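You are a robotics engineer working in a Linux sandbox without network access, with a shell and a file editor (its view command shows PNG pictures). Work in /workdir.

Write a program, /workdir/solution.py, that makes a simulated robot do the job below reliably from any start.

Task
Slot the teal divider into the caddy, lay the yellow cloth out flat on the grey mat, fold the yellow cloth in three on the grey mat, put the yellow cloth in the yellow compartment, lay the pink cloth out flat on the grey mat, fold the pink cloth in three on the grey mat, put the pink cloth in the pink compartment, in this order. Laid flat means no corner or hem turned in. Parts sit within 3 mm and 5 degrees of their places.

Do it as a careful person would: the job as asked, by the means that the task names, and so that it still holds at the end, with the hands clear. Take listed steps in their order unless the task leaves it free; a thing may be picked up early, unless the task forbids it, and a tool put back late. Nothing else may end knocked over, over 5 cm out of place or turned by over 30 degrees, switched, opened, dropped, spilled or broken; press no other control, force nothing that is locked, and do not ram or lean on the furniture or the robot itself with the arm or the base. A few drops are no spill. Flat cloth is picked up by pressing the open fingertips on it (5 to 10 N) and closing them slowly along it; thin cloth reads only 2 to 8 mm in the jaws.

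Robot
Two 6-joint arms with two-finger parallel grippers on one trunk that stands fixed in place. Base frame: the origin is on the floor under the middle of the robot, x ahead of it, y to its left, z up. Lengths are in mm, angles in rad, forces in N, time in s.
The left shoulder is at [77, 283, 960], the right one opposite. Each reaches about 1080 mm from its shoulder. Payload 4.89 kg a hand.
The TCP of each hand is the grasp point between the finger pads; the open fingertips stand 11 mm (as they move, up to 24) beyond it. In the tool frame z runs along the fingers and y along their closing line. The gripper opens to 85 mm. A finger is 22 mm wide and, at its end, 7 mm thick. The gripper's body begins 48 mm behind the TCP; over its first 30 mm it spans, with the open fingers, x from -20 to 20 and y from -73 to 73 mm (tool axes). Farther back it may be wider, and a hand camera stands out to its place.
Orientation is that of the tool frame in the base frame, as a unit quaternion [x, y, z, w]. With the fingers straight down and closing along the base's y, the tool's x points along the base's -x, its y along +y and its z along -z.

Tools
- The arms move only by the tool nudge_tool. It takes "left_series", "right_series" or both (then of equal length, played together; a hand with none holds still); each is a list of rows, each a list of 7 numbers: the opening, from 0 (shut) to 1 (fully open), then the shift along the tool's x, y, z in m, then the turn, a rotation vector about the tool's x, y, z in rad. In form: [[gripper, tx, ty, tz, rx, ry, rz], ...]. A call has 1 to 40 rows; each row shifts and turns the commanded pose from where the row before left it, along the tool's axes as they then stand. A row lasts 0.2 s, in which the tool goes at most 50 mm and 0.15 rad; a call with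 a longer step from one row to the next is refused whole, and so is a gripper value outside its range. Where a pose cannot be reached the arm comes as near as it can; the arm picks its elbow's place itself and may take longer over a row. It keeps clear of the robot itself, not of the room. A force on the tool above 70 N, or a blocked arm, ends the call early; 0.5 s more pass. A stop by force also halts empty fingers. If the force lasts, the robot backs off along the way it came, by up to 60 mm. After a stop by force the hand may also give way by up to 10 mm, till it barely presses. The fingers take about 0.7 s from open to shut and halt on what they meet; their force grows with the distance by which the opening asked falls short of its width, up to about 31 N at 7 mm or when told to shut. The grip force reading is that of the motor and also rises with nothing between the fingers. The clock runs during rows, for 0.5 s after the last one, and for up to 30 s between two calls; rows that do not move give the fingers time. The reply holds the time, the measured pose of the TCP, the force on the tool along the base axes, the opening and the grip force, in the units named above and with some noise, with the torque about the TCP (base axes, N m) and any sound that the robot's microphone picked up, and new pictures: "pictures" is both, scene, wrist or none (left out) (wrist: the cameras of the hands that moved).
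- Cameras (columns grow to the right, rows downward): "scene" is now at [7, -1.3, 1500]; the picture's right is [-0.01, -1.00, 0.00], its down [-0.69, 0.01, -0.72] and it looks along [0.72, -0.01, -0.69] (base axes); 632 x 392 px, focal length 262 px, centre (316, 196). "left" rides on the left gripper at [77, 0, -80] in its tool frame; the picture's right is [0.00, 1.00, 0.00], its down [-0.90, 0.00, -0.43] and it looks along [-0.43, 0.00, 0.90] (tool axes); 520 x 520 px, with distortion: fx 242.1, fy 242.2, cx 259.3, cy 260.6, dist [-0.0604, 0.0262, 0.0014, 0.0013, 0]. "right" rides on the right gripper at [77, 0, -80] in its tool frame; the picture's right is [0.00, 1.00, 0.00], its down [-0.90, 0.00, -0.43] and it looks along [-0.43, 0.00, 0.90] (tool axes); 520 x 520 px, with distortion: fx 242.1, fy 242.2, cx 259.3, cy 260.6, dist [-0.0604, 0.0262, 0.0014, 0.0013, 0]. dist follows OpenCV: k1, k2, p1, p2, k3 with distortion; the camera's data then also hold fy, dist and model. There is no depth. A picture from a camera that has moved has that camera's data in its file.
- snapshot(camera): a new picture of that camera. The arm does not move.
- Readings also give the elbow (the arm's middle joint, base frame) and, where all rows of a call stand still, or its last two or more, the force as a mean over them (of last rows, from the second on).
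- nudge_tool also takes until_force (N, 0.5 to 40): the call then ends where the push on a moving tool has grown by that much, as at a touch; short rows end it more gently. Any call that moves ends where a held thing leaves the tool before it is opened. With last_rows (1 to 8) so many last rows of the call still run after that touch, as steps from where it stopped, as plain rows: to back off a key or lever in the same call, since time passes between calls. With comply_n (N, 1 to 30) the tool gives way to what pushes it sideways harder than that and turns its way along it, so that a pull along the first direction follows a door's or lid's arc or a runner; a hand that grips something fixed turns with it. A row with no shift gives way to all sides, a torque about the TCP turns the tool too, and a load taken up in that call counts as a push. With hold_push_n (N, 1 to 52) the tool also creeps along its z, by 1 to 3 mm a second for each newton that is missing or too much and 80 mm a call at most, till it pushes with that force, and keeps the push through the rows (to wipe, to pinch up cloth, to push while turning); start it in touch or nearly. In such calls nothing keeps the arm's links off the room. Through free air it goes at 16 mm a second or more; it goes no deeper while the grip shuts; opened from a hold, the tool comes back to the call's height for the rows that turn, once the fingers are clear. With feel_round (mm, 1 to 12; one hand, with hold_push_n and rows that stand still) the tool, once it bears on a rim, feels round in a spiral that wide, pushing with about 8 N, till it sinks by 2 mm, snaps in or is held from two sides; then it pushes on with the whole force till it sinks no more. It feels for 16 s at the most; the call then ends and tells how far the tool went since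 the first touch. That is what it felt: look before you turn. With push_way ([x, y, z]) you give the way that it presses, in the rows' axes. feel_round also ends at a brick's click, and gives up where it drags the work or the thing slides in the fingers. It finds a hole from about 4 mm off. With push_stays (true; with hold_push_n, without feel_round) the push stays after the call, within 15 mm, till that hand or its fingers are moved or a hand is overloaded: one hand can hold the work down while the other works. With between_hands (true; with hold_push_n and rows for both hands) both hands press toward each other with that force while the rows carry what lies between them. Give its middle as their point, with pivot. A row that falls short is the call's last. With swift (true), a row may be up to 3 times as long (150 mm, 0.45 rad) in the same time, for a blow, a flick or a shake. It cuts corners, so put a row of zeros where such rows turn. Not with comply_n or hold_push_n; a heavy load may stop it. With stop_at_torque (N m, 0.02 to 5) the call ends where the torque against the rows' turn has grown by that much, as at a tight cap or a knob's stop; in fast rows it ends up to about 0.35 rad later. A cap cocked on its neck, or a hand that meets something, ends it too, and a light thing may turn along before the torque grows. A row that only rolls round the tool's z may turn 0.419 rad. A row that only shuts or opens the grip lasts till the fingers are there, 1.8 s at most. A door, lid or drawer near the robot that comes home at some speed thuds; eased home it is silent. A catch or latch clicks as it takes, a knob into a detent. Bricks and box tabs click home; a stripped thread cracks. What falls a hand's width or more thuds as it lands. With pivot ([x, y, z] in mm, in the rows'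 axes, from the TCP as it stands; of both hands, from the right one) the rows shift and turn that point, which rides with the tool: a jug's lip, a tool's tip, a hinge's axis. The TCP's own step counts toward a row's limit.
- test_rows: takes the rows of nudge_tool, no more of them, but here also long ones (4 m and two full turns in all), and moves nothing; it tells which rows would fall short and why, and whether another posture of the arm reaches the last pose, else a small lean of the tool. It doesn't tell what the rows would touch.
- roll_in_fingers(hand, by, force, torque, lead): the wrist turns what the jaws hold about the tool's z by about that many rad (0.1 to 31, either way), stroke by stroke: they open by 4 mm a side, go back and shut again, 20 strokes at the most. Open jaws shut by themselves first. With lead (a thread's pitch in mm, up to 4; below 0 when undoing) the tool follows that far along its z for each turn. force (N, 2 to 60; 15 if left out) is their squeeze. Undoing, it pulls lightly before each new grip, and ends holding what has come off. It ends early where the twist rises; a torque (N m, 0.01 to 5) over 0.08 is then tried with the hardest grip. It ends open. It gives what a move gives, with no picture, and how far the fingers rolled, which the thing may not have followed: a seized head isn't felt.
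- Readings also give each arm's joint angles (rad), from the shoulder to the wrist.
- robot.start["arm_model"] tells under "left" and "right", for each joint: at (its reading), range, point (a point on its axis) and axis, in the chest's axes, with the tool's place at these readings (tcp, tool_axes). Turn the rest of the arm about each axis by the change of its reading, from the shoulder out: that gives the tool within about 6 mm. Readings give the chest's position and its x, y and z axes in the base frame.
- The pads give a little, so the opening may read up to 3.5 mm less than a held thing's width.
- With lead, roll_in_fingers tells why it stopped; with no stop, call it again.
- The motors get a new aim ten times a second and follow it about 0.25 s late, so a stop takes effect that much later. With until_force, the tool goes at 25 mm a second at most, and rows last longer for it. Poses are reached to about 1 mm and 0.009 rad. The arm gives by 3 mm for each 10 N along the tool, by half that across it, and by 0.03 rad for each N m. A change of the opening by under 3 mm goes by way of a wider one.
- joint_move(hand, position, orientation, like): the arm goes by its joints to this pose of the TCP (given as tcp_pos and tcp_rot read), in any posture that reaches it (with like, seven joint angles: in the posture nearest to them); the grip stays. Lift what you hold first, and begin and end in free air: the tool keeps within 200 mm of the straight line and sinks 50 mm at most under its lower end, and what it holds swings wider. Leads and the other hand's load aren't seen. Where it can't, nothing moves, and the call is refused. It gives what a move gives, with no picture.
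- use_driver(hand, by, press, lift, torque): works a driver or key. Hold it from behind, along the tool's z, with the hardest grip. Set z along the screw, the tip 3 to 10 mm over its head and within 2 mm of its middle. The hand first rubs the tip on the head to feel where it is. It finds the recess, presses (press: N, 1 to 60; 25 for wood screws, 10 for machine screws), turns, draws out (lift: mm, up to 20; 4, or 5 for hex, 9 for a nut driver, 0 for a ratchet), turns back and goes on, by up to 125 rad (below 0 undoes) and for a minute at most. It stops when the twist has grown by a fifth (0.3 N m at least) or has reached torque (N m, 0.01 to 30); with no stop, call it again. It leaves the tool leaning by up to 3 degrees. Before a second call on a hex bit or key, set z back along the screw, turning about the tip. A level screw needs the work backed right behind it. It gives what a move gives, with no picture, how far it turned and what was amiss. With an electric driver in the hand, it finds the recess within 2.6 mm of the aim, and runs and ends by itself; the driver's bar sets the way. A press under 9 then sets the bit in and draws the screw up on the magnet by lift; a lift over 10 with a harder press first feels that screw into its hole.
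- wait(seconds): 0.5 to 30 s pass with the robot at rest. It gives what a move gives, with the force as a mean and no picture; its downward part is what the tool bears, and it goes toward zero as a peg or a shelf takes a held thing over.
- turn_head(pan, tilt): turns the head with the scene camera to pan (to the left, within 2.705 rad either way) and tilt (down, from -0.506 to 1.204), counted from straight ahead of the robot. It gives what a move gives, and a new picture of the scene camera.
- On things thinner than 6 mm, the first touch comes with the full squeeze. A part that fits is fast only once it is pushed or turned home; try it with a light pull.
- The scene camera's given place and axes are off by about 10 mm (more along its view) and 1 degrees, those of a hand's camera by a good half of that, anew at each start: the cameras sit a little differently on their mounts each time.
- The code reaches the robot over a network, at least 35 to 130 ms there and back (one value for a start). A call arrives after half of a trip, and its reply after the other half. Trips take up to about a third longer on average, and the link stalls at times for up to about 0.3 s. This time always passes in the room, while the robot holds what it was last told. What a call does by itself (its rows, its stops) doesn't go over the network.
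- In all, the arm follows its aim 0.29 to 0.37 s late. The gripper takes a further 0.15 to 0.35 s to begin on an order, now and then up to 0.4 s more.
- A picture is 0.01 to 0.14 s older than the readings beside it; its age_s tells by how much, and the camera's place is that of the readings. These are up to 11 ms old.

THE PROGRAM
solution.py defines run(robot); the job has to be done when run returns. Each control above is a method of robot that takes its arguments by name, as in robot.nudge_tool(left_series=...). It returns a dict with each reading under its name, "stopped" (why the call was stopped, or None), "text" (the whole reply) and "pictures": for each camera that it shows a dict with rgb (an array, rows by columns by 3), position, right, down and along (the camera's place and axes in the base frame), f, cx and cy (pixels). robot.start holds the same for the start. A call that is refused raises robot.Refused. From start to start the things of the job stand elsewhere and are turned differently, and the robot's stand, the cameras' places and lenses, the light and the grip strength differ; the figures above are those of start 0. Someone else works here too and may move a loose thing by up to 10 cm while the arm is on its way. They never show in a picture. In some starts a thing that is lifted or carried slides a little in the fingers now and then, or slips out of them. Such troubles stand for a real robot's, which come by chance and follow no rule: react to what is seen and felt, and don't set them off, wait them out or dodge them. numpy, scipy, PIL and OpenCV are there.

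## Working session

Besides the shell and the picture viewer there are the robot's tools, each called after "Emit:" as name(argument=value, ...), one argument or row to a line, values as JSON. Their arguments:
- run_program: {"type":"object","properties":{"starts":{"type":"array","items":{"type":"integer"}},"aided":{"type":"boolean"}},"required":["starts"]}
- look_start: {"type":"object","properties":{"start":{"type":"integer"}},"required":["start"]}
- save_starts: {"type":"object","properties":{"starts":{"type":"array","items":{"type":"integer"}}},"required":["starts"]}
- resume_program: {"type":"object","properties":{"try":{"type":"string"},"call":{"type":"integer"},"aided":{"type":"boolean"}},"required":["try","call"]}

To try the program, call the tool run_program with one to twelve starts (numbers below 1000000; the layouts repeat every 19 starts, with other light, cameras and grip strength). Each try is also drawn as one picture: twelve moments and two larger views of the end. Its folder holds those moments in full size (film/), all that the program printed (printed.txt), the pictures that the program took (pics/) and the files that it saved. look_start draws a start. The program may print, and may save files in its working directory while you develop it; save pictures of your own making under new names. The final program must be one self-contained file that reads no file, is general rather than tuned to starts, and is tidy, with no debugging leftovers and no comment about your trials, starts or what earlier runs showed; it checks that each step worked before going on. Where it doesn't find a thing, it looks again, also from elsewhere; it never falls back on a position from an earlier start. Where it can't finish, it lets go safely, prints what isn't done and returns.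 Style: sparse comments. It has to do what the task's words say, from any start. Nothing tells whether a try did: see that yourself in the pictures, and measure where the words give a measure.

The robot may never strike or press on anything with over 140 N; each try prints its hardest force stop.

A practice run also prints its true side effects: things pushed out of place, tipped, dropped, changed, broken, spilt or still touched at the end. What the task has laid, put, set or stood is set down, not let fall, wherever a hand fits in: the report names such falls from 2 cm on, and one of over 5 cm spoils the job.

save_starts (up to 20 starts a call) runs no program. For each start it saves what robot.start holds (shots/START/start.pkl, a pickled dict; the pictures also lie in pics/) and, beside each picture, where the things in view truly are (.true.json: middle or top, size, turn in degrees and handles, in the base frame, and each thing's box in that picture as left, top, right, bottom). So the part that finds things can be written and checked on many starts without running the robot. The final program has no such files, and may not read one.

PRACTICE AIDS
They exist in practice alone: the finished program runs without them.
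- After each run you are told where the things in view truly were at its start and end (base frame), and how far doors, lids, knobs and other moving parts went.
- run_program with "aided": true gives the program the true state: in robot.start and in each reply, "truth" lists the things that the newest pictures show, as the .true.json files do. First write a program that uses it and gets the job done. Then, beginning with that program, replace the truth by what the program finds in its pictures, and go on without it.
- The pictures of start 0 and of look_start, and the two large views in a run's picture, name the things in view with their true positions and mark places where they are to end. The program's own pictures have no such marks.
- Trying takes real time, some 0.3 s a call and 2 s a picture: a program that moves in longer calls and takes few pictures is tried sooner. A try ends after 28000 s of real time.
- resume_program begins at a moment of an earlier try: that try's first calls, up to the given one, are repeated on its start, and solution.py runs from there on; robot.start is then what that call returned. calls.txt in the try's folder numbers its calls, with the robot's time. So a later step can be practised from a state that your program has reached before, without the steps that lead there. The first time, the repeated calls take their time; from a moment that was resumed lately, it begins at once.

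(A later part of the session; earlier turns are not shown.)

```bash
cd /workdir; python3 -c "
import pickle,json
for s in range(19):
    d=pickle.load(open(f'shots/{s}/start.pkl','rb'))
    th={}
    for c in ['scene','left','right']:
        for t in json.load(open(f'shots/{s}/pics/000_{c}.true.json'))['things']: th[t['name']]=t
    print('=====',s,d['left_tcp_pos'],d['right_tcp_pos'],d['left_tcp_rot'],d['right_tcp_rot'],d['chest position'],d['head pan, tilt'])
    for n,t in th.items():
        if any(k in n for k in ['caddy','cloth','mat','compartment','tub']):
            print('  ',n,{k:v for k,v in t.items() if k not in ('name','box','tilt')})
    print('   others',[ (n,t.get('centre',t.get('top'))) for n,t in th.items() if not any(k in n for k in ['caddy','cloth','mat','compartment','tub'])])
"
```

```text
===== 0 [675.3, 360.4, 1068.3] [517.7, -214.8, 1041.1] [0.0, 1.0, 0.0, 0.0] [0.0, 1.0, 0.0, 0.0] [-0.1, 0.2, 960.0] [-0.014, 0.768]
   caddy divider {'centre': [1021.0, -112.0, 768.0], 'size': [298.0, 5.0, 45.0], 'yaw': -69.0, 'foot_top_z': [746.0, 791.0]}
   yellow cloth {'centre': [703.0, 300.0, 756.0], 'corners': [[799.0, 220.0, 758.0], [777.0, 402.0, 763.0], [617.0, 388.0, 745.0], [636.0, 207.0, 745.0]], 'top_z': 789.0}
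   grey mat {'top': [760.0, -25.0, 742.0], 'size': [326.0, 326.0], 'yaw': -90.0}
   yellow compartment {'top': [765.0, -285.0, 745.0], 'size': [120.0, 294.0], 'yaw': -90.0}
   pink cloth {'centre': [877.0, 318.0, 757.0], 'corners': [[973.0, 267.0, 745.0], [960.0, 409.0, 756.0], [780.0, 400.0, 745.0], [800.0, 233.0, 745.0]], 'top_z': 787.0}
   pink compartment {'top': [765.0, -415.0, 745.0], 'size': [120.0, 294.0], 'yaw': -90.0}
   wash tub {'centre': [792.0, 311.0, 757.0], 'size': [190.0, 360.0, 35.0], 'yaw': -85.0, 'foot_top_z': [740.0, 775.0]}
   cloth caddy {'centre': [765.0, -350.0, 760.0], 'size': [260.0, 310.0, 40.0], 'yaw': -90.0, 'foot_top_z': [740.0, 780.0]}
   others [('tin', [715.0, 470.0, 749.0]), ('ring cutter', [815.0, 470.0, 750.0]), ('pink box right front ear', [689.0, 568.0, 741.0]), ('pink box right side', [791.0, 568.0, 741.0]), ('pink box right back ear', [893.0, 568.0, 741.0])]
===== 1 [623.4, 294.8, 1084.5] [617.5, -297.9, 1069.3] [0.0, 1.0, 0.0, 0.0] [0.0, 1.0, 0.0, 0.0] [-0.1, -0.0, 960.0] [-0.15, 0.838]
   caddy divider {'centre': [904.0, -158.0, 768.0], 'size': [298.0, 5.0, 45.0], 'yaw': -101.0, 'foot_top_z': [746.0, 791.0]}
   yellow cloth {'centre': [596.0, 238.0, 756.0], 'corners': [[690.0, 321.0, 763.0], [531.0, 342.0, 745.0], [510.0, 161.0, 745.0], [673.0, 139.0, 758.0]], 'top_z': 789.0}
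   grey mat {'top': [660.0, -75.0, 742.0], 'size': [326.0, 326.0], 'yaw': -90.0}
   yellow compartment {'top': [665.0, -335.0, 745.0], 'size': [120.0, 294.0], 'yaw': -90.0}
   pink cloth {'centre': [769.0, 218.0, 757.0], 'corners': [[871.0, 289.0, 756.0], [693.0, 319.0, 745.0], [676.0, 152.0, 745.0], [852.0, 148.0, 745.0]], 'top_z': 787.0}
   pink compartment {'top': [665.0, -465.0, 745.0], 'size': [120.0, 294.0], 'yaw': -90.0}
   cloth caddy {'centre': [665.0, -400.0, 760.0], 'size': [260.0, 310.0, 40.0], 'yaw': -90.0, 'foot_top_z': [740.0, 780.0]}
   wash tub {'centre': [685.0, 230.0, 757.0], 'size': [190.0, 360.0, 35.0], 'yaw': -97.0, 'foot_top_z': [740.0, 775.0]}
   others [('tin', [615.0, 420.0, 749.0]), ('ring cutter', [715.0, 420.0, 750.0]), ('pink box right front ear', [589.0, 518.0, 741.0]), ('pink box right side', [691.0, 518.0, 741.0]), ('pink box right back ear', [793.0, 518.0, 741.0])]
===== 2 [541.0, 146.0, 1078.3] [526.1, -294.6, 1059.4] [0.0, 1.0, 0.0, 0.0] [0.0, 1.0, 0.0, 0.0] [0.0, -0.1, 959.9] [-0.171, 0.778]
   caddy divider {'centre': [1006.0, -160.0, 768.0], 'size': [298.0, 5.0, 45.0], 'yaw': -91.0, 'foot_top_z': [746.0, 791.0]}
   yellow cloth {'centre': [709.0, 200.0, 756.0], 'corners': [[801.0, 285.0, 763.0], [641.0, 303.0, 745.0], [625.0, 122.0, 745.0], [787.0, 103.0, 758.0]], 'top_z': 789.0}
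   grey mat {'top': [760.0, -125.0, 742.0], 'size': [326.0, 326.0], 'yaw': -90.0}
   yellow compartment {'top': [765.0, -385.0, 745.0], 'size': [120.0, 294.0], 'yaw': -90.0}
   pink cloth {'centre': [882.0, 183.0, 757.0], 'corners': [[982.0, 256.0, 756.0], [804.0, 283.0, 745.0], [790.0, 116.0, 745.0], [966.0, 115.0, 745.0]], 'top_z': 787.0}
   pink compartment {'top': [765.0, -515.0, 745.0], 'size': [120.0, 294.0], 'yaw': -90.0}
   cloth caddy {'centre': [765.0, -450.0, 760.0], 'size': [260.0, 310.0, 40.0], 'yaw': -90.0, 'foot_top_z': [740.0, 780.0]}
   wash tub {'centre': [798.0, 194.0, 757.0], 'size': [190.0, 360.0, 35.0], 'yaw': -96.0, 'foot_top_z': [740.0, 775.0]}
   others [('tin', [715.0, 370.0, 749.0])]
===== 3 [588.8, 283.3, 1037.1] [676.9, -242.6, 1051.9] [0.0, 1.0, 0.0, 0.0] [0.0, 1.0, 0.0, 0.0] [0.1, -0.1, 960.1] [-0.03, 0.799]
   caddy divider {'centre': [925.0, 15.0, 768.0], 'size': [298.0, 5.0, 45.0], 'yaw': -93.0, 'foot_top_z': [746.0, 791.0]}
   yellow cloth {'centre': [708.0, 301.0, 756.0], 'corners': [[799.0, 215.0, 758.0], [788.0, 398.0, 763.0], [627.0, 394.0, 745.0], [635.0, 212.0, 745.0]], 'top_z': 789.0}
   grey mat {'top': [710.0, 25.0, 742.0], 'size': [326.0, 326.0], 'yaw': -90.0}
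   yellow compartment {'top': [715.0, -235.0, 745.0], 'size': [120.0, 294.0], 'yaw': -90.0}
   pink cloth {'centre': [883.0, 308.0, 757.0], 'corners': [[975.0, 251.0, 745.0], [972.0, 394.0, 756.0], [791.0, 396.0, 745.0], [800.0, 228.0, 745.0]], 'top_z': 787.0}
   pink compartment {'top': [715.0, -365.0, 745.0], 'size': [120.0, 294.0], 'yaw': -90.0}
   cloth caddy {'centre': [715.0, -300.0, 760.0], 'size': [260.0, 310.0, 40.0], 'yaw': -90.0, 'foot_top_z': [740.0, 780.0]}
   wash tub {'centre': [797.0, 307.0, 757.0], 'size': [190.0, 360.0, 35.0], 'yaw': -89.0, 'foot_top_z': [740.0, 775.0]}
   others [('tin', [665.0, 520.0, 749.0]), ('ring cutter', [765.0, 520.0, 750.0]), ('pink box right front ear', [639.0, 618.0, 741.0])]
===== 4 [674.8, 316.6, 1023.6] [611.8, -249.3, 1069.5] [0.0, 1.0, 0.0, 0.0] [0.0, 1.0, 0.0, 0.0] [0.1, 0.3, 960.1] [-0.115, 0.862]
   caddy divider {'centre': [845.0, -176.0, 768.0], 'size': [298.0, 5.0, 45.0], 'yaw': -98.0, 'foot_top_z': [746.0, 791.0]}
   yellow cloth {'centre': [555.0, 252.0, 756.0], 'corners': [[647.0, 167.0, 758.0], [633.0, 349.0, 763.0], [473.0, 344.0, 745.0], [483.0, 162.0, 745.0]], 'top_z': 789.0}
   grey mat {'top': [610.0, -75.0, 742.0], 'size': [326.0, 326.0], 'yaw': -90.0}
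   yellow compartment {'top': [615.0, -335.0, 745.0], 'size': [120.0, 294.0], 'yaw': -90.0}
   pink cloth {'centre': [729.0, 261.0, 757.0], 'corners': [[822.0, 205.0, 745.0], [817.0, 347.0, 756.0], [637.0, 348.0, 745.0], [647.0, 180.0, 745.0]], 'top_z': 787.0}
   pink compartment {'top': [615.0, -465.0, 745.0], 'size': [120.0, 294.0], 'yaw': -90.0}
   wash tub {'centre': [644.0, 258.0, 757.0], 'size': [190.0, 360.0, 35.0], 'yaw': -88.0, 'foot_top_z': [740.0, 775.0]}
   cloth caddy {'centre': [615.0, -400.0, 760.0], 'size': [260.0, 310.0, 40.0], 'yaw': -90.0, 'foot_top_z': [740.0, 780.0]}
   others [('ring cutter', [665.0, 420.0, 750.0]), ('tin', [565.0, 420.0, 749.0]), ('pink box right side', [641.0, 518.0, 741.0]), ('pink box right back ear', [743.0, 518.0, 741.0]), ('pink box right front ear', [539.0, 518.0, 741.0]), ('pink box right lid wing', [843.0, 529.0, 741.0]), ('divider rest', [845.0, -176.0, 749.0]), ('pink box', [641.0, 630.0, 741.0])]
===== 5 [499.1, 255.1, 1059.3] [538.7, -155.0, 991.6] [0.0, 1.0, 0.0, 0.0] [0.0, 1.0, 0.0, 0.0] [-0.0, 0.1, 960.1] [0.052, 0.829]
   caddy divider {'centre': [898.0, -115.0, 768.0], 'size': [298.0, 5.0, 45.0], 'yaw': -71.0, 'foot_top_z': [746.0, 791.0]}
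   yellow cloth {'centre': [608.0, 331.0, 756.0], 'corners': [[704.0, 251.0, 758.0], [681.0, 433.0, 763.0], [521.0, 418.0, 745.0], [541.0, 237.0, 745.0]], 'top_z': 789.0}
   grey mat {'top': [660.0, 25.0, 742.0], 'size': [326.0, 326.0], 'yaw': -90.0}
   yellow compartment {'top': [665.0, -235.0, 745.0], 'size': [120.0, 294.0], 'yaw': -90.0}
   pink cloth {'centre': [781.0, 349.0, 757.0], 'corners': [[877.0, 299.0, 745.0], [864.0, 441.0, 756.0], [684.0, 431.0, 745.0], [704.0, 264.0, 745.0]], 'top_z': 787.0}
   pink compartment {'top': [665.0, -365.0, 745.0], 'size': [120.0, 294.0], 'yaw': -90.0}
   cloth caddy {'centre': [665.0, -300.0, 760.0], 'size': [260.0, 310.0, 40.0], 'yaw': -90.0, 'foot_top_z': [740.0, 780.0]}
   wash tub {'centre': [696.0, 342.0, 757.0], 'size': [190.0, 360.0, 35.0], 'yaw': -85.0, 'foot_top_z': [740.0, 775.0]}
   others [('tin', [615.0, 520.0, 749.0]), ('divider rest', [898.0, -115.0, 749.0])]
===== 6 [650.3, 356.1, 1051.5] [527.7, -188.8, 1035.9] [0.0, 1.0, 0.0, 0.0] [0.0, 1.0, 0.0, 0.0] [0.0, 0.1, 959.8] [-0.086, 0.813]
   caddy divider {'centre': [908.0, -57.0, 768.0], 'size': [298.0, 5.0, 45.0], 'yaw': -78.0, 'foot_top_z': [746.0, 791.0]}
   yellow cloth {'centre': [661.0, 314.0, 756.0], 'corners': [[763.0, 386.0, 763.0], [607.0, 425.0, 745.0], [567.0, 247.0, 745.0], [726.0, 207.0, 758.0]], 'top_z': 789.0}
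   grey mat {'top': [660.0, -25.0, 742.0], 'size': [326.0, 326.0], 'yaw': -90.0}
   yellow compartment {'top': [665.0, -285.0, 745.0], 'size': [120.0, 294.0], 'yaw': -90.0}
   pink cloth {'centre': [831.0, 275.0, 757.0], 'corners': [[939.0, 334.0, 756.0], [766.0, 384.0, 745.0], [731.0, 220.0, 745.0], [906.0, 196.0, 745.0]], 'top_z': 787.0}
   pink compartment {'top': [665.0, -415.0, 745.0], 'size': [120.0, 294.0], 'yaw': -90.0}
   wash tub {'centre': [748.0, 296.0, 757.0], 'size': [190.0, 360.0, 35.0], 'yaw': -104.0, 'foot_top_z': [740.0, 775.0]}
   cloth caddy {'centre': [665.0, -350.0, 760.0], 'size': [260.0, 310.0, 40.0], 'yaw': -90.0, 'foot_top_z': [740.0, 780.0]}
   others [('tin', [615.0, 470.0, 749.0]), ('ring cutter', [715.0, 470.0, 750.0]), ('pink box right side', [691.0, 568.0, 741.0]), ('pink box right front ear', [589.0, 568.0, 741.0]), ('pink box right back ear', [793.0, 568.0, 741.0])]
===== 7 [631.5, 245.3, 1059.6] [520.4, -207.6, 1065.8] [0.0, 1.0, 0.0, 0.0] [0.0, 1.0, 0.0, 0.0] [0.2, -0.1, 960.0] [-0.033, 0.791]
   caddy divider {'centre': [950.0, -119.0, 768.0], 'size': [298.0, 5.0, 45.0], 'yaw': -103.0, 'foot_top_z': [746.0, 791.0]}
   yellow cloth {'centre': [742.0, 307.0, 756.0], 'corners': [[851.0, 368.0, 763.0], [700.0, 422.0, 745.0], [642.0, 250.0, 745.0], [796.0, 194.0, 758.0]], 'top_z': 789.0}
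   grey mat {'top': [710.0, -25.0, 742.0], 'size': [326.0, 326.0], 'yaw': -90.0}
   yellow compartment {'top': [715.0, -285.0, 745.0], 'size': [120.0, 294.0], 'yaw': -90.0}
   pink cloth {'centre': [907.0, 250.0, 757.0], 'corners': [[1021.0, 298.0, 756.0], [854.0, 365.0, 745.0], [802.0, 206.0, 745.0], [973.0, 164.0, 745.0]], 'top_z': 787.0}
   pink compartment {'top': [715.0, -415.0, 745.0], 'size': [120.0, 294.0], 'yaw': -90.0}
   wash tub {'centre': [827.0, 280.0, 757.0], 'size': [190.0, 360.0, 35.0], 'yaw': -110.0, 'foot_top_z': [740.0, 775.0]}
   cloth caddy {'centre': [715.0, -350.0, 760.0], 'size': [260.0, 310.0, 40.0], 'yaw': -90.0, 'foot_top_z': [740.0, 780.0]}
   others [('tin', [665.0, 470.0, 749.0]), ('ring cutter', [765.0, 470.0, 750.0])]
===== 8 [644.9, 263.9, 1060.1] [564.4, -313.6, 1068.5] [0.0, 1.0, 0.0, 0.0] [0.0, 1.0, 0.0, 0.0] [-0.0, 0.0, 959.8] [-0.058, 0.855]
   caddy divider {'centre': [850.0, -88.0, 768.0], 'size': [298.0, 5.0, 45.0], 'yaw': -95.0, 'foot_top_z': [746.0, 791.0]}
   yellow cloth {'centre': [639.0, 259.0, 756.0], 'corners': [[739.0, 333.0, 763.0], [583.0, 369.0, 745.0], [546.0, 190.0, 745.0], [706.0, 153.0, 758.0]], 'top_z': 789.0}
   grey mat {'top': [610.0, -75.0, 742.0], 'size': [326.0, 326.0], 'yaw': -90.0}
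   yellow compartment {'top': [615.0, -335.0, 745.0], 'size': [120.0, 294.0], 'yaw': -90.0}
   pink cloth {'centre': [810.0, 223.0, 757.0], 'corners': [[917.0, 285.0, 756.0], [742.0, 331.0, 745.0], [710.0, 166.0, 745.0], [886.0, 146.0, 745.0]], 'top_z': 787.0}
   pink compartment {'top': [615.0, -465.0, 745.0], 'size': [120.0, 294.0], 'yaw': -90.0}
   wash tub {'centre': [726.0, 243.0, 757.0], 'size': [190.0, 360.0, 35.0], 'yaw': -103.0, 'foot_top_z': [740.0, 775.0]}
   cloth caddy {'centre': [615.0, -400.0, 760.0], 'size': [260.0, 310.0, 40.0], 'yaw': -90.0, 'foot_top_z': [740.0, 780.0]}
   others [('ring cutter', [665.0, 420.0, 750.0]), ('tin', [565.0, 420.0, 749.0]), ('pink box right side', [641.0, 518.0, 741.0]), ('pink box right back ear', [743.0, 518.0, 741.0]), ('pink box right front ear', [539.0, 518.0, 741.0])]
===== 9 [644.9, 320.8, 1012.9] [637.4, -318.3, 1061.6] [0.0, 1.0, 0.0, 0.0] [0.0, 1.0, 0.0, 0.0] [-0.0, -0.3, 960.1] [-0.099, 0.803]
   caddy divider {'centre': [967.0, -86.0, 768.0], 'size': [298.0, 5.0, 45.0], 'yaw': -112.0, 'foot_top_z': [746.0, 791.0]}
   yellow cloth {'centre': [661.0, 268.0, 756.0], 'corners': [[756.0, 186.0, 758.0], [736.0, 368.0, 763.0], [576.0, 356.0, 745.0], [593.0, 175.0, 745.0]], 'top_z': 789.0}
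   grey mat {'top': [710.0, -25.0, 742.0], 'size': [326.0, 326.0], 'yaw': -90.0}
   yellow compartment {'top': [715.0, -285.0, 745.0], 'size': [120.0, 294.0], 'yaw': -90.0}
   pink cloth {'centre': [835.0, 283.0, 757.0], 'corners': [[930.0, 231.0, 745.0], [920.0, 373.0, 756.0], [739.0, 366.0, 745.0], [756.0, 199.0, 745.0]], 'top_z': 787.0}
   pink compartment {'top': [715.0, -415.0, 745.0], 'size': [120.0, 294.0], 'yaw': -90.0}
   wash tub {'centre': [750.0, 277.0, 757.0], 'size': [190.0, 360.0, 35.0], 'yaw': -86.0, 'foot_top_z': [740.0, 775.0]}
   cloth caddy {'centre': [715.0, -350.0, 760.0], 'size': [260.0, 310.0, 40.0], 'yaw': -90.0, 'foot_top_z': [740.0, 780.0]}
   others [('tin', [665.0, 470.0, 749.0]), ('ring cutter', [765.0, 470.0, 750.0]), ('pink box right front ear', [639.0, 568.0, 741.0]), ('pink box right side', [741.0, 568.0, 741.0]), ('pink box right back ear', [843.0, 568.0, 741.0])]
===== 10 [672.1, 332.2, 1014.7] [639.5, -196.0, 1057.6] [0.0, 1.0, 0.0, 0.0] [0.0, 1.0, 0.0, 0.0] [-0.1, -0.0, 960.0] [-0.033, 0.833]
   caddy divider {'centre': [891.0, 35.0, 768.0], 'size': [298.0, 5.0, 45.0], 'yaw': -101.0, 'foot_top_z': [746.0, 791.0]}
   yellow cloth {'centre': [673.0, 321.0, 756.0], 'corners': [[761.0, 410.0, 763.0], [601.0, 420.0, 745.0], [593.0, 238.0, 745.0], [756.0, 227.0, 758.0]], 'top_z': 789.0}
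   grey mat {'top': [660.0, 25.0, 742.0], 'size': [326.0, 326.0], 'yaw': -90.0}
   yellow compartment {'top': [665.0, -235.0, 745.0], 'size': [120.0, 294.0], 'yaw': -90.0}
   pink cloth {'centre': [848.0, 313.0, 757.0], 'corners': [[943.0, 391.0, 756.0], [764.0, 408.0, 745.0], [759.0, 240.0, 745.0], [935.0, 248.0, 745.0]], 'top_z': 787.0}
   pink compartment {'top': [665.0, -365.0, 745.0], 'size': [120.0, 294.0], 'yaw': -90.0}
   wash tub {'centre': [762.0, 319.0, 757.0], 'size': [190.0, 360.0, 35.0], 'yaw': -94.0, 'foot_top_z': [740.0, 775.0]}
   cloth caddy {'centre': [665.0, -300.0, 760.0], 'size': [260.0, 310.0, 40.0], 'yaw': -90.0, 'foot_top_z': [740.0, 780.0]}
   others [('ring cutter', [715.0, 520.0, 750.0]), ('tin', [615.0, 520.0, 749.0]), ('pink box right side', [691.0, 618.0, 741.0]), ('pink box right front ear', [589.0, 618.0, 741.0]), ('pink box right back ear', [793.0, 618.0, 741.0])]
===== 11 [657.4, 359.6, 1040.9] [646.1, -233.3, 1070.6] [0.0, 1.0, 0.0, 0.0] [0.0, 1.0, 0.0, 0.0] [-0.2, -0.0, 959.8] [0.023, 0.834]
   caddy divider {'centre': [878.0, 23.0, 768.0], 'size': [298.0, 5.0, 45.0], 'yaw': -84.0, 'foot_top_z': [746.0, 791.0]}
   yellow cloth {'centre': [614.0, 315.0, 756.0], 'corners': [[702.0, 225.0, 758.0], [698.0, 408.0, 763.0], [537.0, 411.0, 745.0], [538.0, 229.0, 745.0]], 'top_z': 789.0}
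   grey mat {'top': [660.0, 25.0, 742.0], 'size': [326.0, 326.0], 'yaw': -90.0}
   yellow compartment {'top': [665.0, -235.0, 745.0], 'size': [120.0, 294.0], 'yaw': -90.0}
   pink cloth {'centre': [789.0, 315.0, 757.0], 'corners': [[879.0, 255.0, 745.0], [881.0, 397.0, 756.0], [701.0, 407.0, 745.0], [703.0, 239.0, 745.0]], 'top_z': 787.0}
   pink compartment {'top': [665.0, -365.0, 745.0], 'size': [120.0, 294.0], 'yaw': -90.0}
   wash tub {'centre': [703.0, 317.0, 757.0], 'size': [190.0, 360.0, 35.0], 'yaw': -91.0, 'foot_top_z': [740.0, 775.0]}
   cloth caddy {'centre': [665.0, -300.0, 760.0], 'size': [260.0, 310.0, 40.0], 'yaw': -90.0, 'foot_top_z': [740.0, 780.0]}
   others [('tin', [615.0, 520.0, 749.0]), ('ring cutter', [715.0, 520.0, 750.0]), ('pink box right side', [691.0, 618.0, 741.0]), ('pink box right front ear', [589.0, 618.0, 741.0]), ('pink box right back ear', [793.0, 618.0, 741.0])]
===== 12 [528.0, 344.6, 1023.9] [554.5, -82.3, 1038.7] [0.0, 1.0, 0.0, 0.0] [0.0, 1.0, 0.0, 0.0] [0.1, -0.0, 960.1] [0.119, 0.813]
   caddy divider {'centre': [958.0, 84.0, 768.0], 'size': [298.0, 5.0, 45.0], 'yaw': -84.0, 'foot_top_z': [746.0, 791.0]}
   yellow cloth {'centre': [685.0, 377.0, 756.0], 'corners': [[771.0, 467.0, 763.0], [611.0, 476.0, 745.0], [605.0, 294.0, 745.0], [768.0, 284.0, 758.0]], 'top_z': 789.0}
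   grey mat {'top': [710.0, 75.0, 742.0], 'size': [326.0, 326.0], 'yaw': -90.0}
   yellow compartment {'top': [715.0, -185.0, 745.0], 'size': [120.0, 294.0], 'yaw': -90.0}
   pink cloth {'centre': [859.0, 370.0, 757.0], 'corners': [[954.0, 448.0, 756.0], [775.0, 465.0, 745.0], [771.0, 297.0, 745.0], [947.0, 306.0, 745.0]], 'top_z': 787.0}
   pink compartment {'top': [715.0, -315.0, 745.0], 'size': [120.0, 294.0], 'yaw': -90.0}
   cloth caddy {'centre': [715.0, -250.0, 760.0], 'size': [260.0, 310.0, 40.0], 'yaw': -90.0, 'foot_top_z': [740.0, 780.0]}
   wash tub {'centre': [774.0, 375.0, 757.0], 'size': [190.0, 360.0, 35.0], 'yaw': -93.0, 'foot_top_z': [740.0, 775.0]}
   others [('tin', [665.0, 570.0, 749.0]), ('ring cutter', [765.0, 570.0, 750.0]), ('pink box right front ear', [639.0, 668.0, 741.0])]
===== 13 [672.7, 358.7, 1022.2] [682.7, -253.2, 988.2] [0.0, 1.0, 0.0, 0.0] [0.0, 1.0, 0.0, 0.0] [0.1, -0.1, 960.0] [-0.04, 0.838]
   caddy divider {'centre': [880.0, -11.0, 768.0], 'size': [298.0, 5.0, 45.0], 'yaw': -95.0, 'foot_top_z': [746.0, 791.0]}
   yellow cloth {'centre': [648.0, 277.0, 756.0], 'corners': [[752.0, 208.0, 758.0], [709.0, 386.0, 763.0], [552.0, 354.0, 745.0], [591.0, 176.0, 745.0]], 'top_z': 789.0}
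   grey mat {'top': [660.0, -25.0, 742.0], 'size': [326.0, 326.0], 'yaw': -90.0}
   yellow compartment {'top': [665.0, -285.0, 745.0], 'size': [120.0, 294.0], 'yaw': -90.0}
   pink cloth {'centre': [818.0, 314.0, 757.0], 'corners': [[919.0, 274.0, 745.0], [891.0, 414.0, 756.0], [713.0, 385.0, 745.0], [751.0, 221.0, 745.0]], 'top_z': 787.0}
   pink compartment {'top': [665.0, -415.0, 745.0], 'size': [120.0, 294.0], 'yaw': -90.0}
   cloth caddy {'centre': [665.0, -350.0, 760.0], 'size': [260.0, 310.0, 40.0], 'yaw': -90.0, 'foot_top_z': [740.0, 780.0]}
   wash tub {'centre': [734.0, 298.0, 757.0], 'size': [190.0, 360.0, 35.0], 'yaw': -79.0, 'foot_top_z': [740.0, 775.0]}
   others [('ring cutter', [715.0, 470.0, 750.0]), ('tin', [615.0, 470.0, 749.0]), ('pink box right side', [691.0, 568.0, 741.0]), ('pink box right front ear', [589.0, 568.0, 741.0]), ('pink box right back ear', [793.0, 568.0, 741.0]), ('divider rest', [880.0, -11.0, 749.0]), ('pink box right lid wing', [893.0, 579.0, 741.0]), ('pink box', [691.0, 680.0, 741.0])]
===== 14 [652.1, 233.6, 1034.0] [644.0, -278.7, 1009.5] [0.0, 1.0, 0.0, 0.0] [0.0, 1.0, 0.0, 0.0] [0.0, -0.0, 959.9] [-0.262, 0.829]
   caddy divider {'centre': [961.0, -185.0, 768.0], 'size': [298.0, 5.0, 45.0], 'yaw': -109.0, 'foot_top_z': [746.0, 791.0]}
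   yellow cloth {'centre': [633.0, 209.0, 756.0], 'corners': [[720.0, 118.0, 758.0], [717.0, 301.0, 763.0], [556.0, 305.0, 745.0], [556.0, 123.0, 745.0]], 'top_z': 789.0}
   grey mat {'top': [710.0, -75.0, 742.0], 'size': [326.0, 326.0], 'yaw': -90.0}
   yellow compartment {'top': [715.0, -335.0, 745.0], 'size': [120.0, 294.0], 'yaw': -90.0}
   pink cloth {'centre': [807.0, 207.0, 757.0], 'corners': [[897.0, 146.0, 745.0], [900.0, 289.0, 756.0], [720.0, 299.0, 745.0], [721.0, 132.0, 745.0]], 'top_z': 787.0}
   pink compartment {'top': [715.0, -465.0, 745.0], 'size': [120.0, 294.0], 'yaw': -90.0}
   cloth caddy {'centre': [715.0, -400.0, 760.0], 'size': [260.0, 310.0, 40.0], 'yaw': -90.0, 'foot_top_z': [740.0, 780.0]}
   wash tub {'centre': [722.0, 210.0, 757.0], 'size': [190.0, 360.0, 35.0], 'yaw': -91.0, 'foot_top_z': [740.0, 775.0]}
   others [('tin', [665.0, 420.0, 749.0]), ('ring cutter', [765.0, 420.0, 750.0]), ('pink box right front ear', [639.0, 518.0, 741.0]), ('pink box right side', [741.0, 518.0, 741.0]), ('divider rest', [961.0, -185.0, 749.0])]
===== 15 [584.7, 374.9, 998.6] [533.4, -171.9, 1071.6] [0.0, 1.0, 0.0, 0.0] [0.0, 1.0, 0.0, 0.0] [-0.0, 0.0, 960.1] [0.052, 0.826]
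   caddy divider {'centre': [924.0, -5.0, 768.0], 'size': [298.0, 5.0, 45.0], 'yaw': -90.0, 'foot_top_z': [746.0, 791.0]}
   yellow cloth {'centre': [599.0, 382.0, 756.0], 'corners': [[684.0, 474.0, 763.0], [524.0, 479.0, 745.0], [521.0, 297.0, 745.0], [685.0, 291.0, 758.0]], 'top_z': 789.0}
   grey mat {'top': [660.0, 75.0, 742.0], 'size': [326.0, 326.0], 'yaw': -90.0}
   yellow compartment {'top': [665.0, -185.0, 745.0], 'size': [120.0, 294.0], 'yaw': -90.0}
   pink cloth {'centre': [774.0, 379.0, 757.0], 'corners': [[863.0, 317.0, 745.0], [867.0, 459.0, 756.0], [688.0, 472.0, 745.0], [687.0, 304.0, 745.0]], 'top_z': 787.0}
   pink compartment {'top': [665.0, -315.0, 745.0], 'size': [120.0, 294.0], 'yaw': -90.0}
   wash tub {'centre': [688.0, 382.0, 757.0], 'size': [190.0, 360.0, 35.0], 'yaw': -92.0, 'foot_top_z': [740.0, 775.0]}
   cloth caddy {'centre': [665.0, -250.0, 760.0], 'size': [260.0, 310.0, 40.0], 'yaw': -90.0, 'foot_top_z': [740.0, 780.0]}
   others [('tin', [615.0, 570.0, 749.0]), ('ring cutter', [715.0, 570.0, 750.0]), ('pink box right front ear', [589.0, 668.0, 741.0]), ('pink box right side', [691.0, 668.0, 741.0]), ('pink box right back ear', [793.0, 669.0, 741.0])]
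===== 16 [657.8, 261.9, 1033.8] [672.6, -239.5, 995.6] [0.0, 1.0, 0.0, 0.0] [0.0, 1.0, 0.0, 0.0] [0.1, -0.1, 960.2] [-0.166, 0.864]
   caddy divider {'centre': [843.0, -91.0, 768.0], 'size': [298.0, 5.0, 45.0], 'yaw': -87.0, 'foot_top_z': [746.0, 791.0]}
   yellow cloth {'centre': [616.0, 233.0, 756.0], 'corners': [[717.0, 159.0, 758.0], [683.0, 339.0, 763.0], [524.0, 315.0, 745.0], [555.0, 136.0, 745.0]], 'top_z': 789.0}
   grey mat {'top': [610.0, -75.0, 742.0], 'size': [326.0, 326.0], 'yaw': -90.0}
   yellow compartment {'top': [615.0, -335.0, 745.0], 'size': [120.0, 294.0], 'yaw': -90.0}
   pink cloth {'centre': [788.0, 262.0, 757.0], 'corners': [[887.0, 217.0, 745.0], [866.0, 358.0, 756.0], [687.0, 338.0, 745.0], [716.0, 173.0, 745.0]], 'top_z': 787.0}
   pink compartment {'top': [615.0, -465.0, 745.0], 'size': [120.0, 294.0], 'yaw': -90.0}
   wash tub {'centre': [704.0, 250.0, 757.0], 'size': [190.0, 360.0, 35.0], 'yaw': -81.0, 'foot_top_z': [740.0, 775.0]}
   cloth caddy {'centre': [615.0, -400.0, 760.0], 'size': [260.0, 310.0, 40.0], 'yaw': -90.0, 'foot_top_z': [740.0, 780.0]}
   others [('ring cutter', [665.0, 420.0, 750.0]), ('divider rest', [843.0, -91.0, 749.0]), ('tin', [565.0, 420.0, 749.0]), ('pink box right side', [641.0, 518.0, 741.0]), ('pink box right back ear', [743.0, 518.0, 741.0]), ('pink box right front ear', [539.0, 518.0, 741.0]), ('pink box right lid wing', [843.0, 529.0, 741.0])]
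===== 17 [686.7, 314.4, 1036.2] [532.4, -175.4, 1048.8] [0.0, 1.0, 0.0, 0.0] [0.0, 1.0, 0.0, 0.0] [0.1, 0.0, 960.0] [-0.051, 0.784]
   caddy divider {'centre': [1010.0, -75.0, 768.0], 'size': [298.0, 5.0, 45.0], 'yaw': -112.0, 'foot_top_z': [746.0, 791.0]}
   yellow cloth {'centre': [702.0, 311.0, 756.0], 'corners': [[791.0, 222.0, 758.0], [784.0, 405.0, 763.0], [623.0, 405.0, 745.0], [627.0, 223.0, 745.0]], 'top_z': 789.0}
   grey mat {'top': [760.0, 25.0, 742.0], 'size': [326.0, 326.0], 'yaw': -90.0}
   yellow compartment {'top': [765.0, -235.0, 745.0], 'size': [120.0, 294.0], 'yaw': -90.0}
   pink cloth {'centre': [876.0, 313.0, 757.0], 'corners': [[968.0, 254.0, 745.0], [967.0, 397.0, 756.0], [787.0, 403.0, 745.0], [792.0, 236.0, 745.0]], 'top_z': 787.0}
   pink compartment {'top': [765.0, -365.0, 745.0], 'size': [120.0, 294.0], 'yaw': -90.0}
   wash tub {'centre': [791.0, 314.0, 757.0], 'size': [190.0, 360.0, 35.0], 'yaw': -90.0, 'foot_top_z': [740.0, 775.0]}
   cloth caddy {'centre': [765.0, -300.0, 760.0], 'size': [260.0, 310.0, 40.0], 'yaw': -90.0, 'foot_top_z': [740.0, 780.0]}
   others [('tin', [715.0, 520.0, 749.0]), ('ring cutter', [815.0, 520.0, 750.0]), ('pink box right front ear', [689.0, 618.0, 741.0]), ('pink box right side', [791.0, 618.0, 741.0])]
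===== 18 [521.7, 205.6, 1084.9] [518.5, -213.6, 999.7] [0.0, 1.0, 0.0, 0.0] [0.0, 1.0, 0.0, 0.0] [-0.1, -0.1, 960.0] [-0.086, 0.82]
   caddy divider {'centre': [883.0, -155.0, 768.0], 'size': [298.0, 5.0, 45.0], 'yaw': -99.0, 'foot_top_z': [746.0, 791.0]}
   yellow cloth {'centre': [690.0, 202.0, 756.0], 'corners': [[781.0, 116.0, 758.0], [769.0, 299.0, 763.0], [609.0, 294.0, 745.0], [617.0, 113.0, 745.0]], 'top_z': 789.0}
   grey mat {'top': [660.0, -75.0, 742.0], 'size': [326.0, 326.0], 'yaw': -90.0}
   yellow compartment {'top': [665.0, -335.0, 745.0], 'size': [120.0, 294.0], 'yaw': -90.0}
   pink cloth {'centre': [864.0, 209.0, 757.0], 'corners': [[957.0, 153.0, 745.0], [953.0, 295.0, 756.0], [773.0, 297.0, 745.0], [782.0, 129.0, 745.0]], 'top_z': 787.0}
   pink compartment {'top': [665.0, -465.0, 745.0], 'size': [120.0, 294.0], 'yaw': -90.0}
   cloth caddy {'centre': [665.0, -400.0, 760.0], 'size': [260.0, 310.0, 40.0], 'yaw': -90.0, 'foot_top_z': [740.0, 780.0]}
   wash tub {'centre': [779.0, 207.0, 757.0], 'size': [190.0, 360.0, 35.0], 'yaw': -88.0, 'foot_top_z': [740.0, 775.0]}
   others [('tin', [615.0, 420.0, 749.0]), ('ring cutter', [715.0, 420.0, 750.0]), ('divider rest', [883.0, -155.0, 749.0])]
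```

```bash
cd /workdir; mkdir -p v; python3 -c "
from PIL import Image
import pickle
for k,grp in enumerate([range(0,9),range(9,19)]):
    W=Image.new('RGB',(632*3,300*((len(grp)+2)//3)))
    for i,s in enumerate(grp):
        d=pickle.load(open(f'shots/{s}/start.pkl','rb'))
        W.paste(Image.fromarray(d['pictures']['scene']['rgb'][20:320]),((i%3)*632,(i//3)*300))
    W.save(f'v/scenes{k}.png')
"
```

```text
(no output)
```

View /workdir/v/scenes0.png

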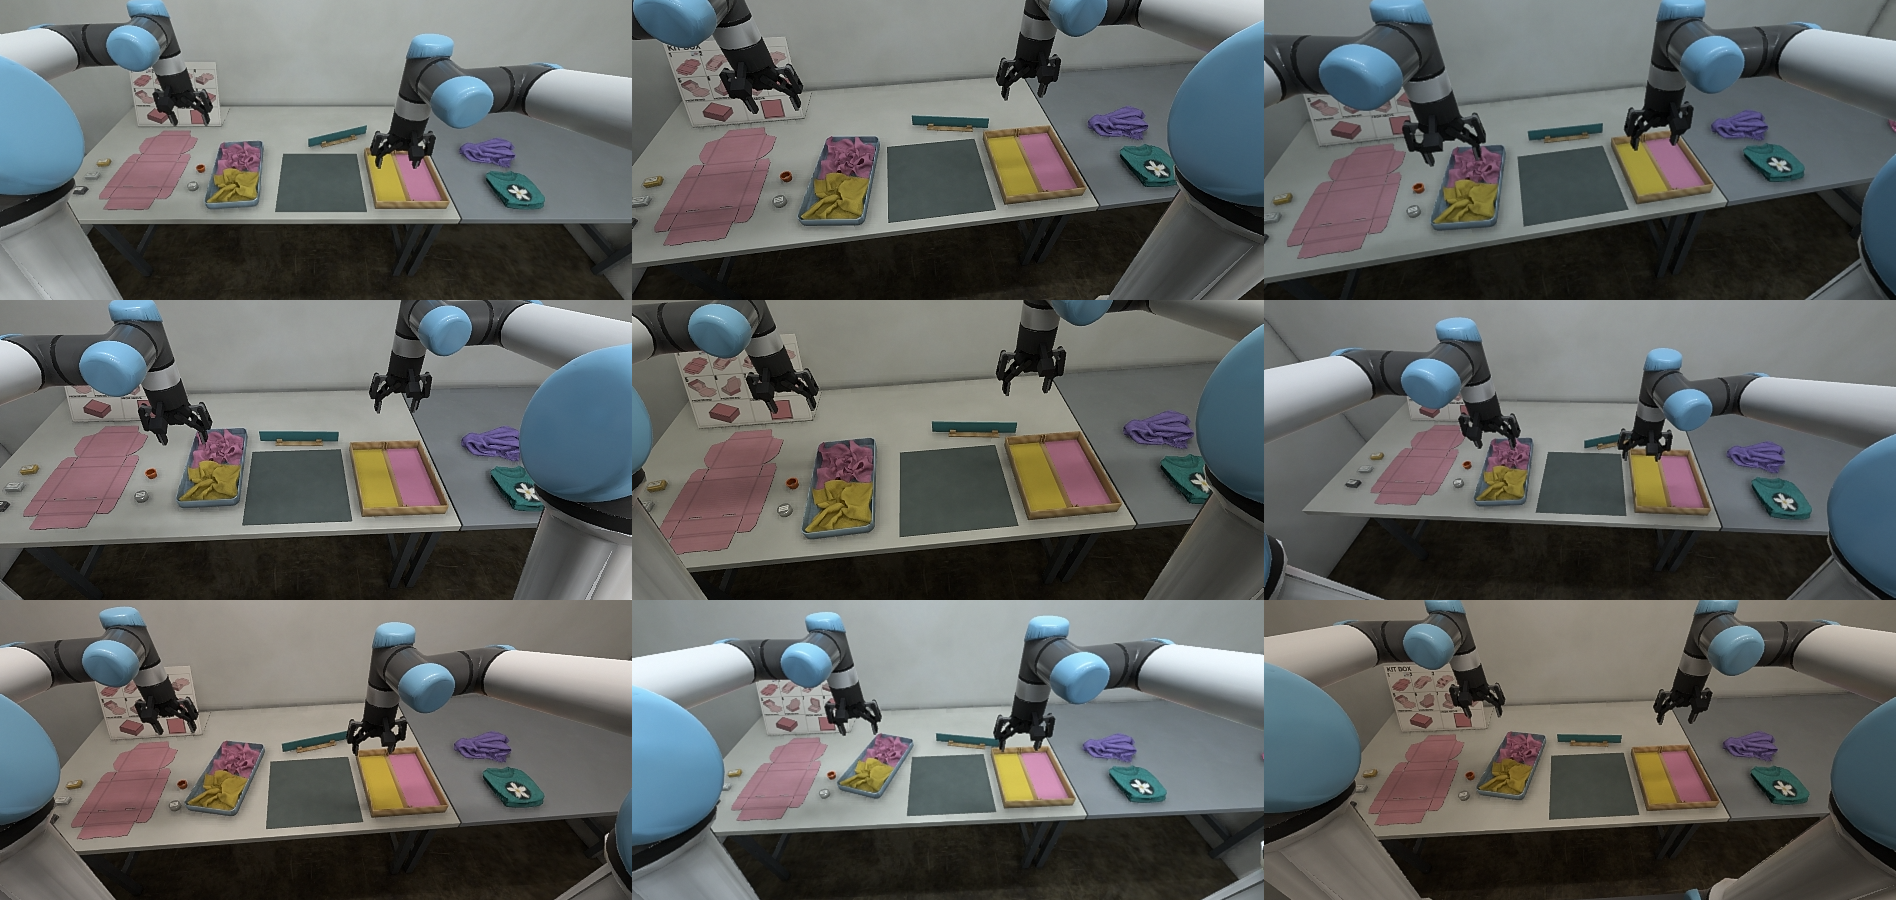

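View /workdir/v/scenes1.png

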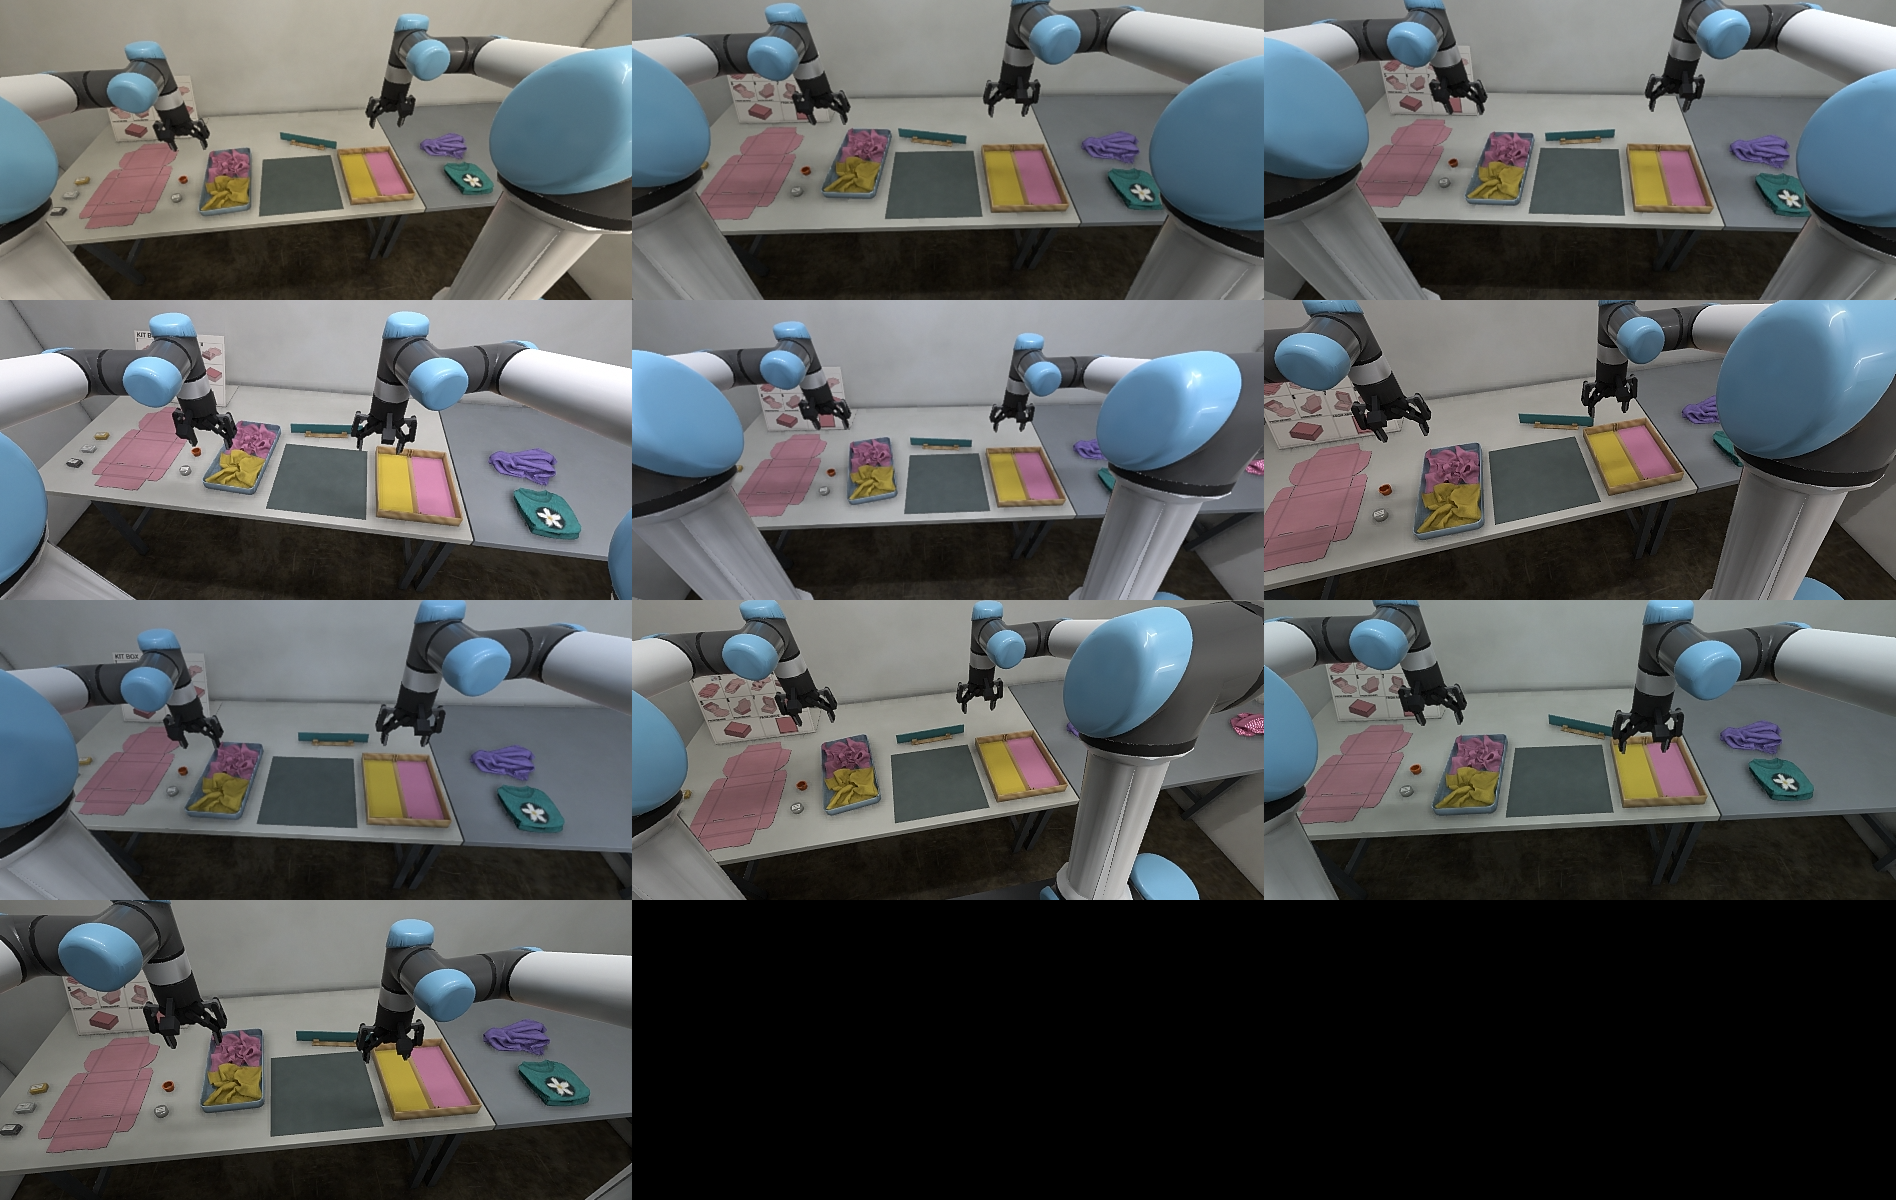

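```bash
mkdir -p /workdir/dev; cd /workdir; cat > dev/base.py <<'EOF'
import time
import numpy as np
import cv2
from scipy.spatial.transform import Rotation as Rot, Slerp

HANDS = ('left', 'right')


def down(yaw=0.0, tilt=0.0, roll=0.0):
    """Fingers down; yaw about the vertical, tilt about tool y, roll about tool x (degrees)."""
    return (Rot.from_euler('z', yaw, degrees=True) * Rot.from_quat([0, 1, 0, 0])
            * Rot.from_euler('y', tilt, degrees=True) * Rot.from_euler('x', roll, degrees=True))


class Bot:
    def __init__(self, robot):
        self.robot = robot
        self.last = robot.start
        self.grip = {h: min(1.0, robot.start[h + '_grip_width'] / 85) for h in HANDS}
        for h in HANDS:
            if robot.start[h + '_grip_width'] < 12:
                self.grip[h] = 0.0

    def pos(self, h):
        return np.array(self.last[h + '_tcp_pos'], float)

    def rot(self, h):
        return Rot.from_quat(self.last[h + '_tcp_rot'])

    def width(self, h):
        return self.last[h + '_grip_width']

    def force(self, h):
        return np.array(self.last[h + '_contact_force'], float)

    def go(self, step=40.0, turn=0.13, **kw):
        """kw: left/right = list of (pos, rot, grip) way points, played together."""
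        paths = {h: kw.pop(h) for h in HANDS if kw.get(h) is not None}
        kw.pop('left', None); kw.pop('right', None)
        paths = {h: (p if isinstance(p, list) else [p]) for h, p in paths.items()}
        cur = {h: (self.pos(h), self.rot(h), self.grip[h]) for h in paths}
        rows = {h: [] for h in paths}
        for i in range(max(map(len, paths.values()))):
            nxt, n = {}, 1
            for h, path in paths.items():
                w = path[i] if i < len(path) else (None, None, None)
                w = tuple(w) + (None,) * (3 - len(w))
                nxt[h] = tuple(c if v is None else v for c, v in zip(cur[h], w))
                n = max(n, np.linalg.norm(nxt[h][0] - cur[h][0]) / step,
                        (cur[h][1].inv() * nxt[h][1]).magnitude() / turn)
            n = int(np.ceil(n - 1e-6))
            for h in paths:
                p0, r0, g0 = cur[h]
                p1, r1, g1 = nxt[h]
                dp = (np.asarray(p1, float) - p0) / n
                dr = (r0.inv() * r1).as_rotvec() / n
                for k in range(n):
                    r = r0 * Rot.from_rotvec(dr * k)
                    rows[h].append([float(g1), *map(float, r.inv().apply(dp) / 1000), *map(float, dr)])
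                cur[h] = (np.asarray(p1, float), r1, g1)
        return self.play(rows, **kw)

    def play(self, rows, **kw):
        total = len(next(iter(rows.values())))
        pictures = kw.pop('pictures', None)
        for a in range(0, total, 40):
            args = {h + '_series': r[a:a + 40] for h, r in rows.items()}
            if pictures and a + 40 >= total:
                args['pictures'] = pictures
            self.last = self.robot.nudge_tool(**args, **kw)
            for h, r in rows.items():
                self.grip[h] = r[min(a + 40, total) - 1][0]
            if self.last['stopped']:
                break
        return self.last

    def snap(self, cam):
        return self.robot.snapshot(camera=cam)['pictures'][cam]

    def show(self, tag=''):
        l = self.last
        print(tag, 't=%.1f' % l['time_s'], l['stopped'], *['| %s %s w=%.1f F=%s' % (h[0], l[h + '_tcp_pos'], l[h + '_grip_width'], l[h + '_contact_force']) for h in HANDS if h + '_tcp_pos' in l])


def truth(reply):
    t = reply.get('truth')
    if isinstance(t, dict):
        t = t.get('things', t)
    return {x['name']: x for x in t} if t else {}
EOF
cat > dev/e1.py <<'EOF'
def run(robot):
    b = Bot(robot)
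    print(type(robot.start.get('truth')), robot.start.get('truth'))
    print([m for m in dir(robot) if not m.startswith('_')])
    T = truth(robot.start)
    cad = np.array(T['cloth caddy']['centre']); div = np.array(T['caddy divider']['centre']); tub = np.array(T['wash tub']['centre'])
    yc = np.array(T['yellow cloth']['centre']); pc = np.array(T['pink cloth']['centre'])
    t0 = time.time()
    r = b.go(right=(cad + [0, 0, 160], down(0, 25)), left=(yc + [0, 0, 120], down(0, 25)), pictures='wrist')
    print(r['text']); print(r.keys()); print(time.time() - t0)
    r = b.go(right=(cad + [130, 0, 70], down(0, 0)), left=(pc + [0, 0, 120], down(0, -25)), pictures='wrist'); b.show()
    r = b.go(right=(cad + [-130, 0, 70], down(0, -25)), left=(pc + [-30, 0, 70], down(0, 0)), pictures='wrist'); b.show()
    r = b.go(right=(cad + [-130, 0, 70], down(90, 0)), left=(yc + [-30, 0, 70], down(0, 0)), pictures='wrist'); b.show()
    r = b.go(right=[(cad + [-130, 0, 150], down(0, 0)), (div + [-40, 0, 100], down(0, 0))], pictures='wrist'); b.show()
    r = b.go(right=[(div + [0, 0, 70], down(90, 0))], pictures='both'); b.show()
    print(time.time() - t0)
EOF
cat dev/base.py dev/e1.py > solution.py
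```

```text
(no output)
```

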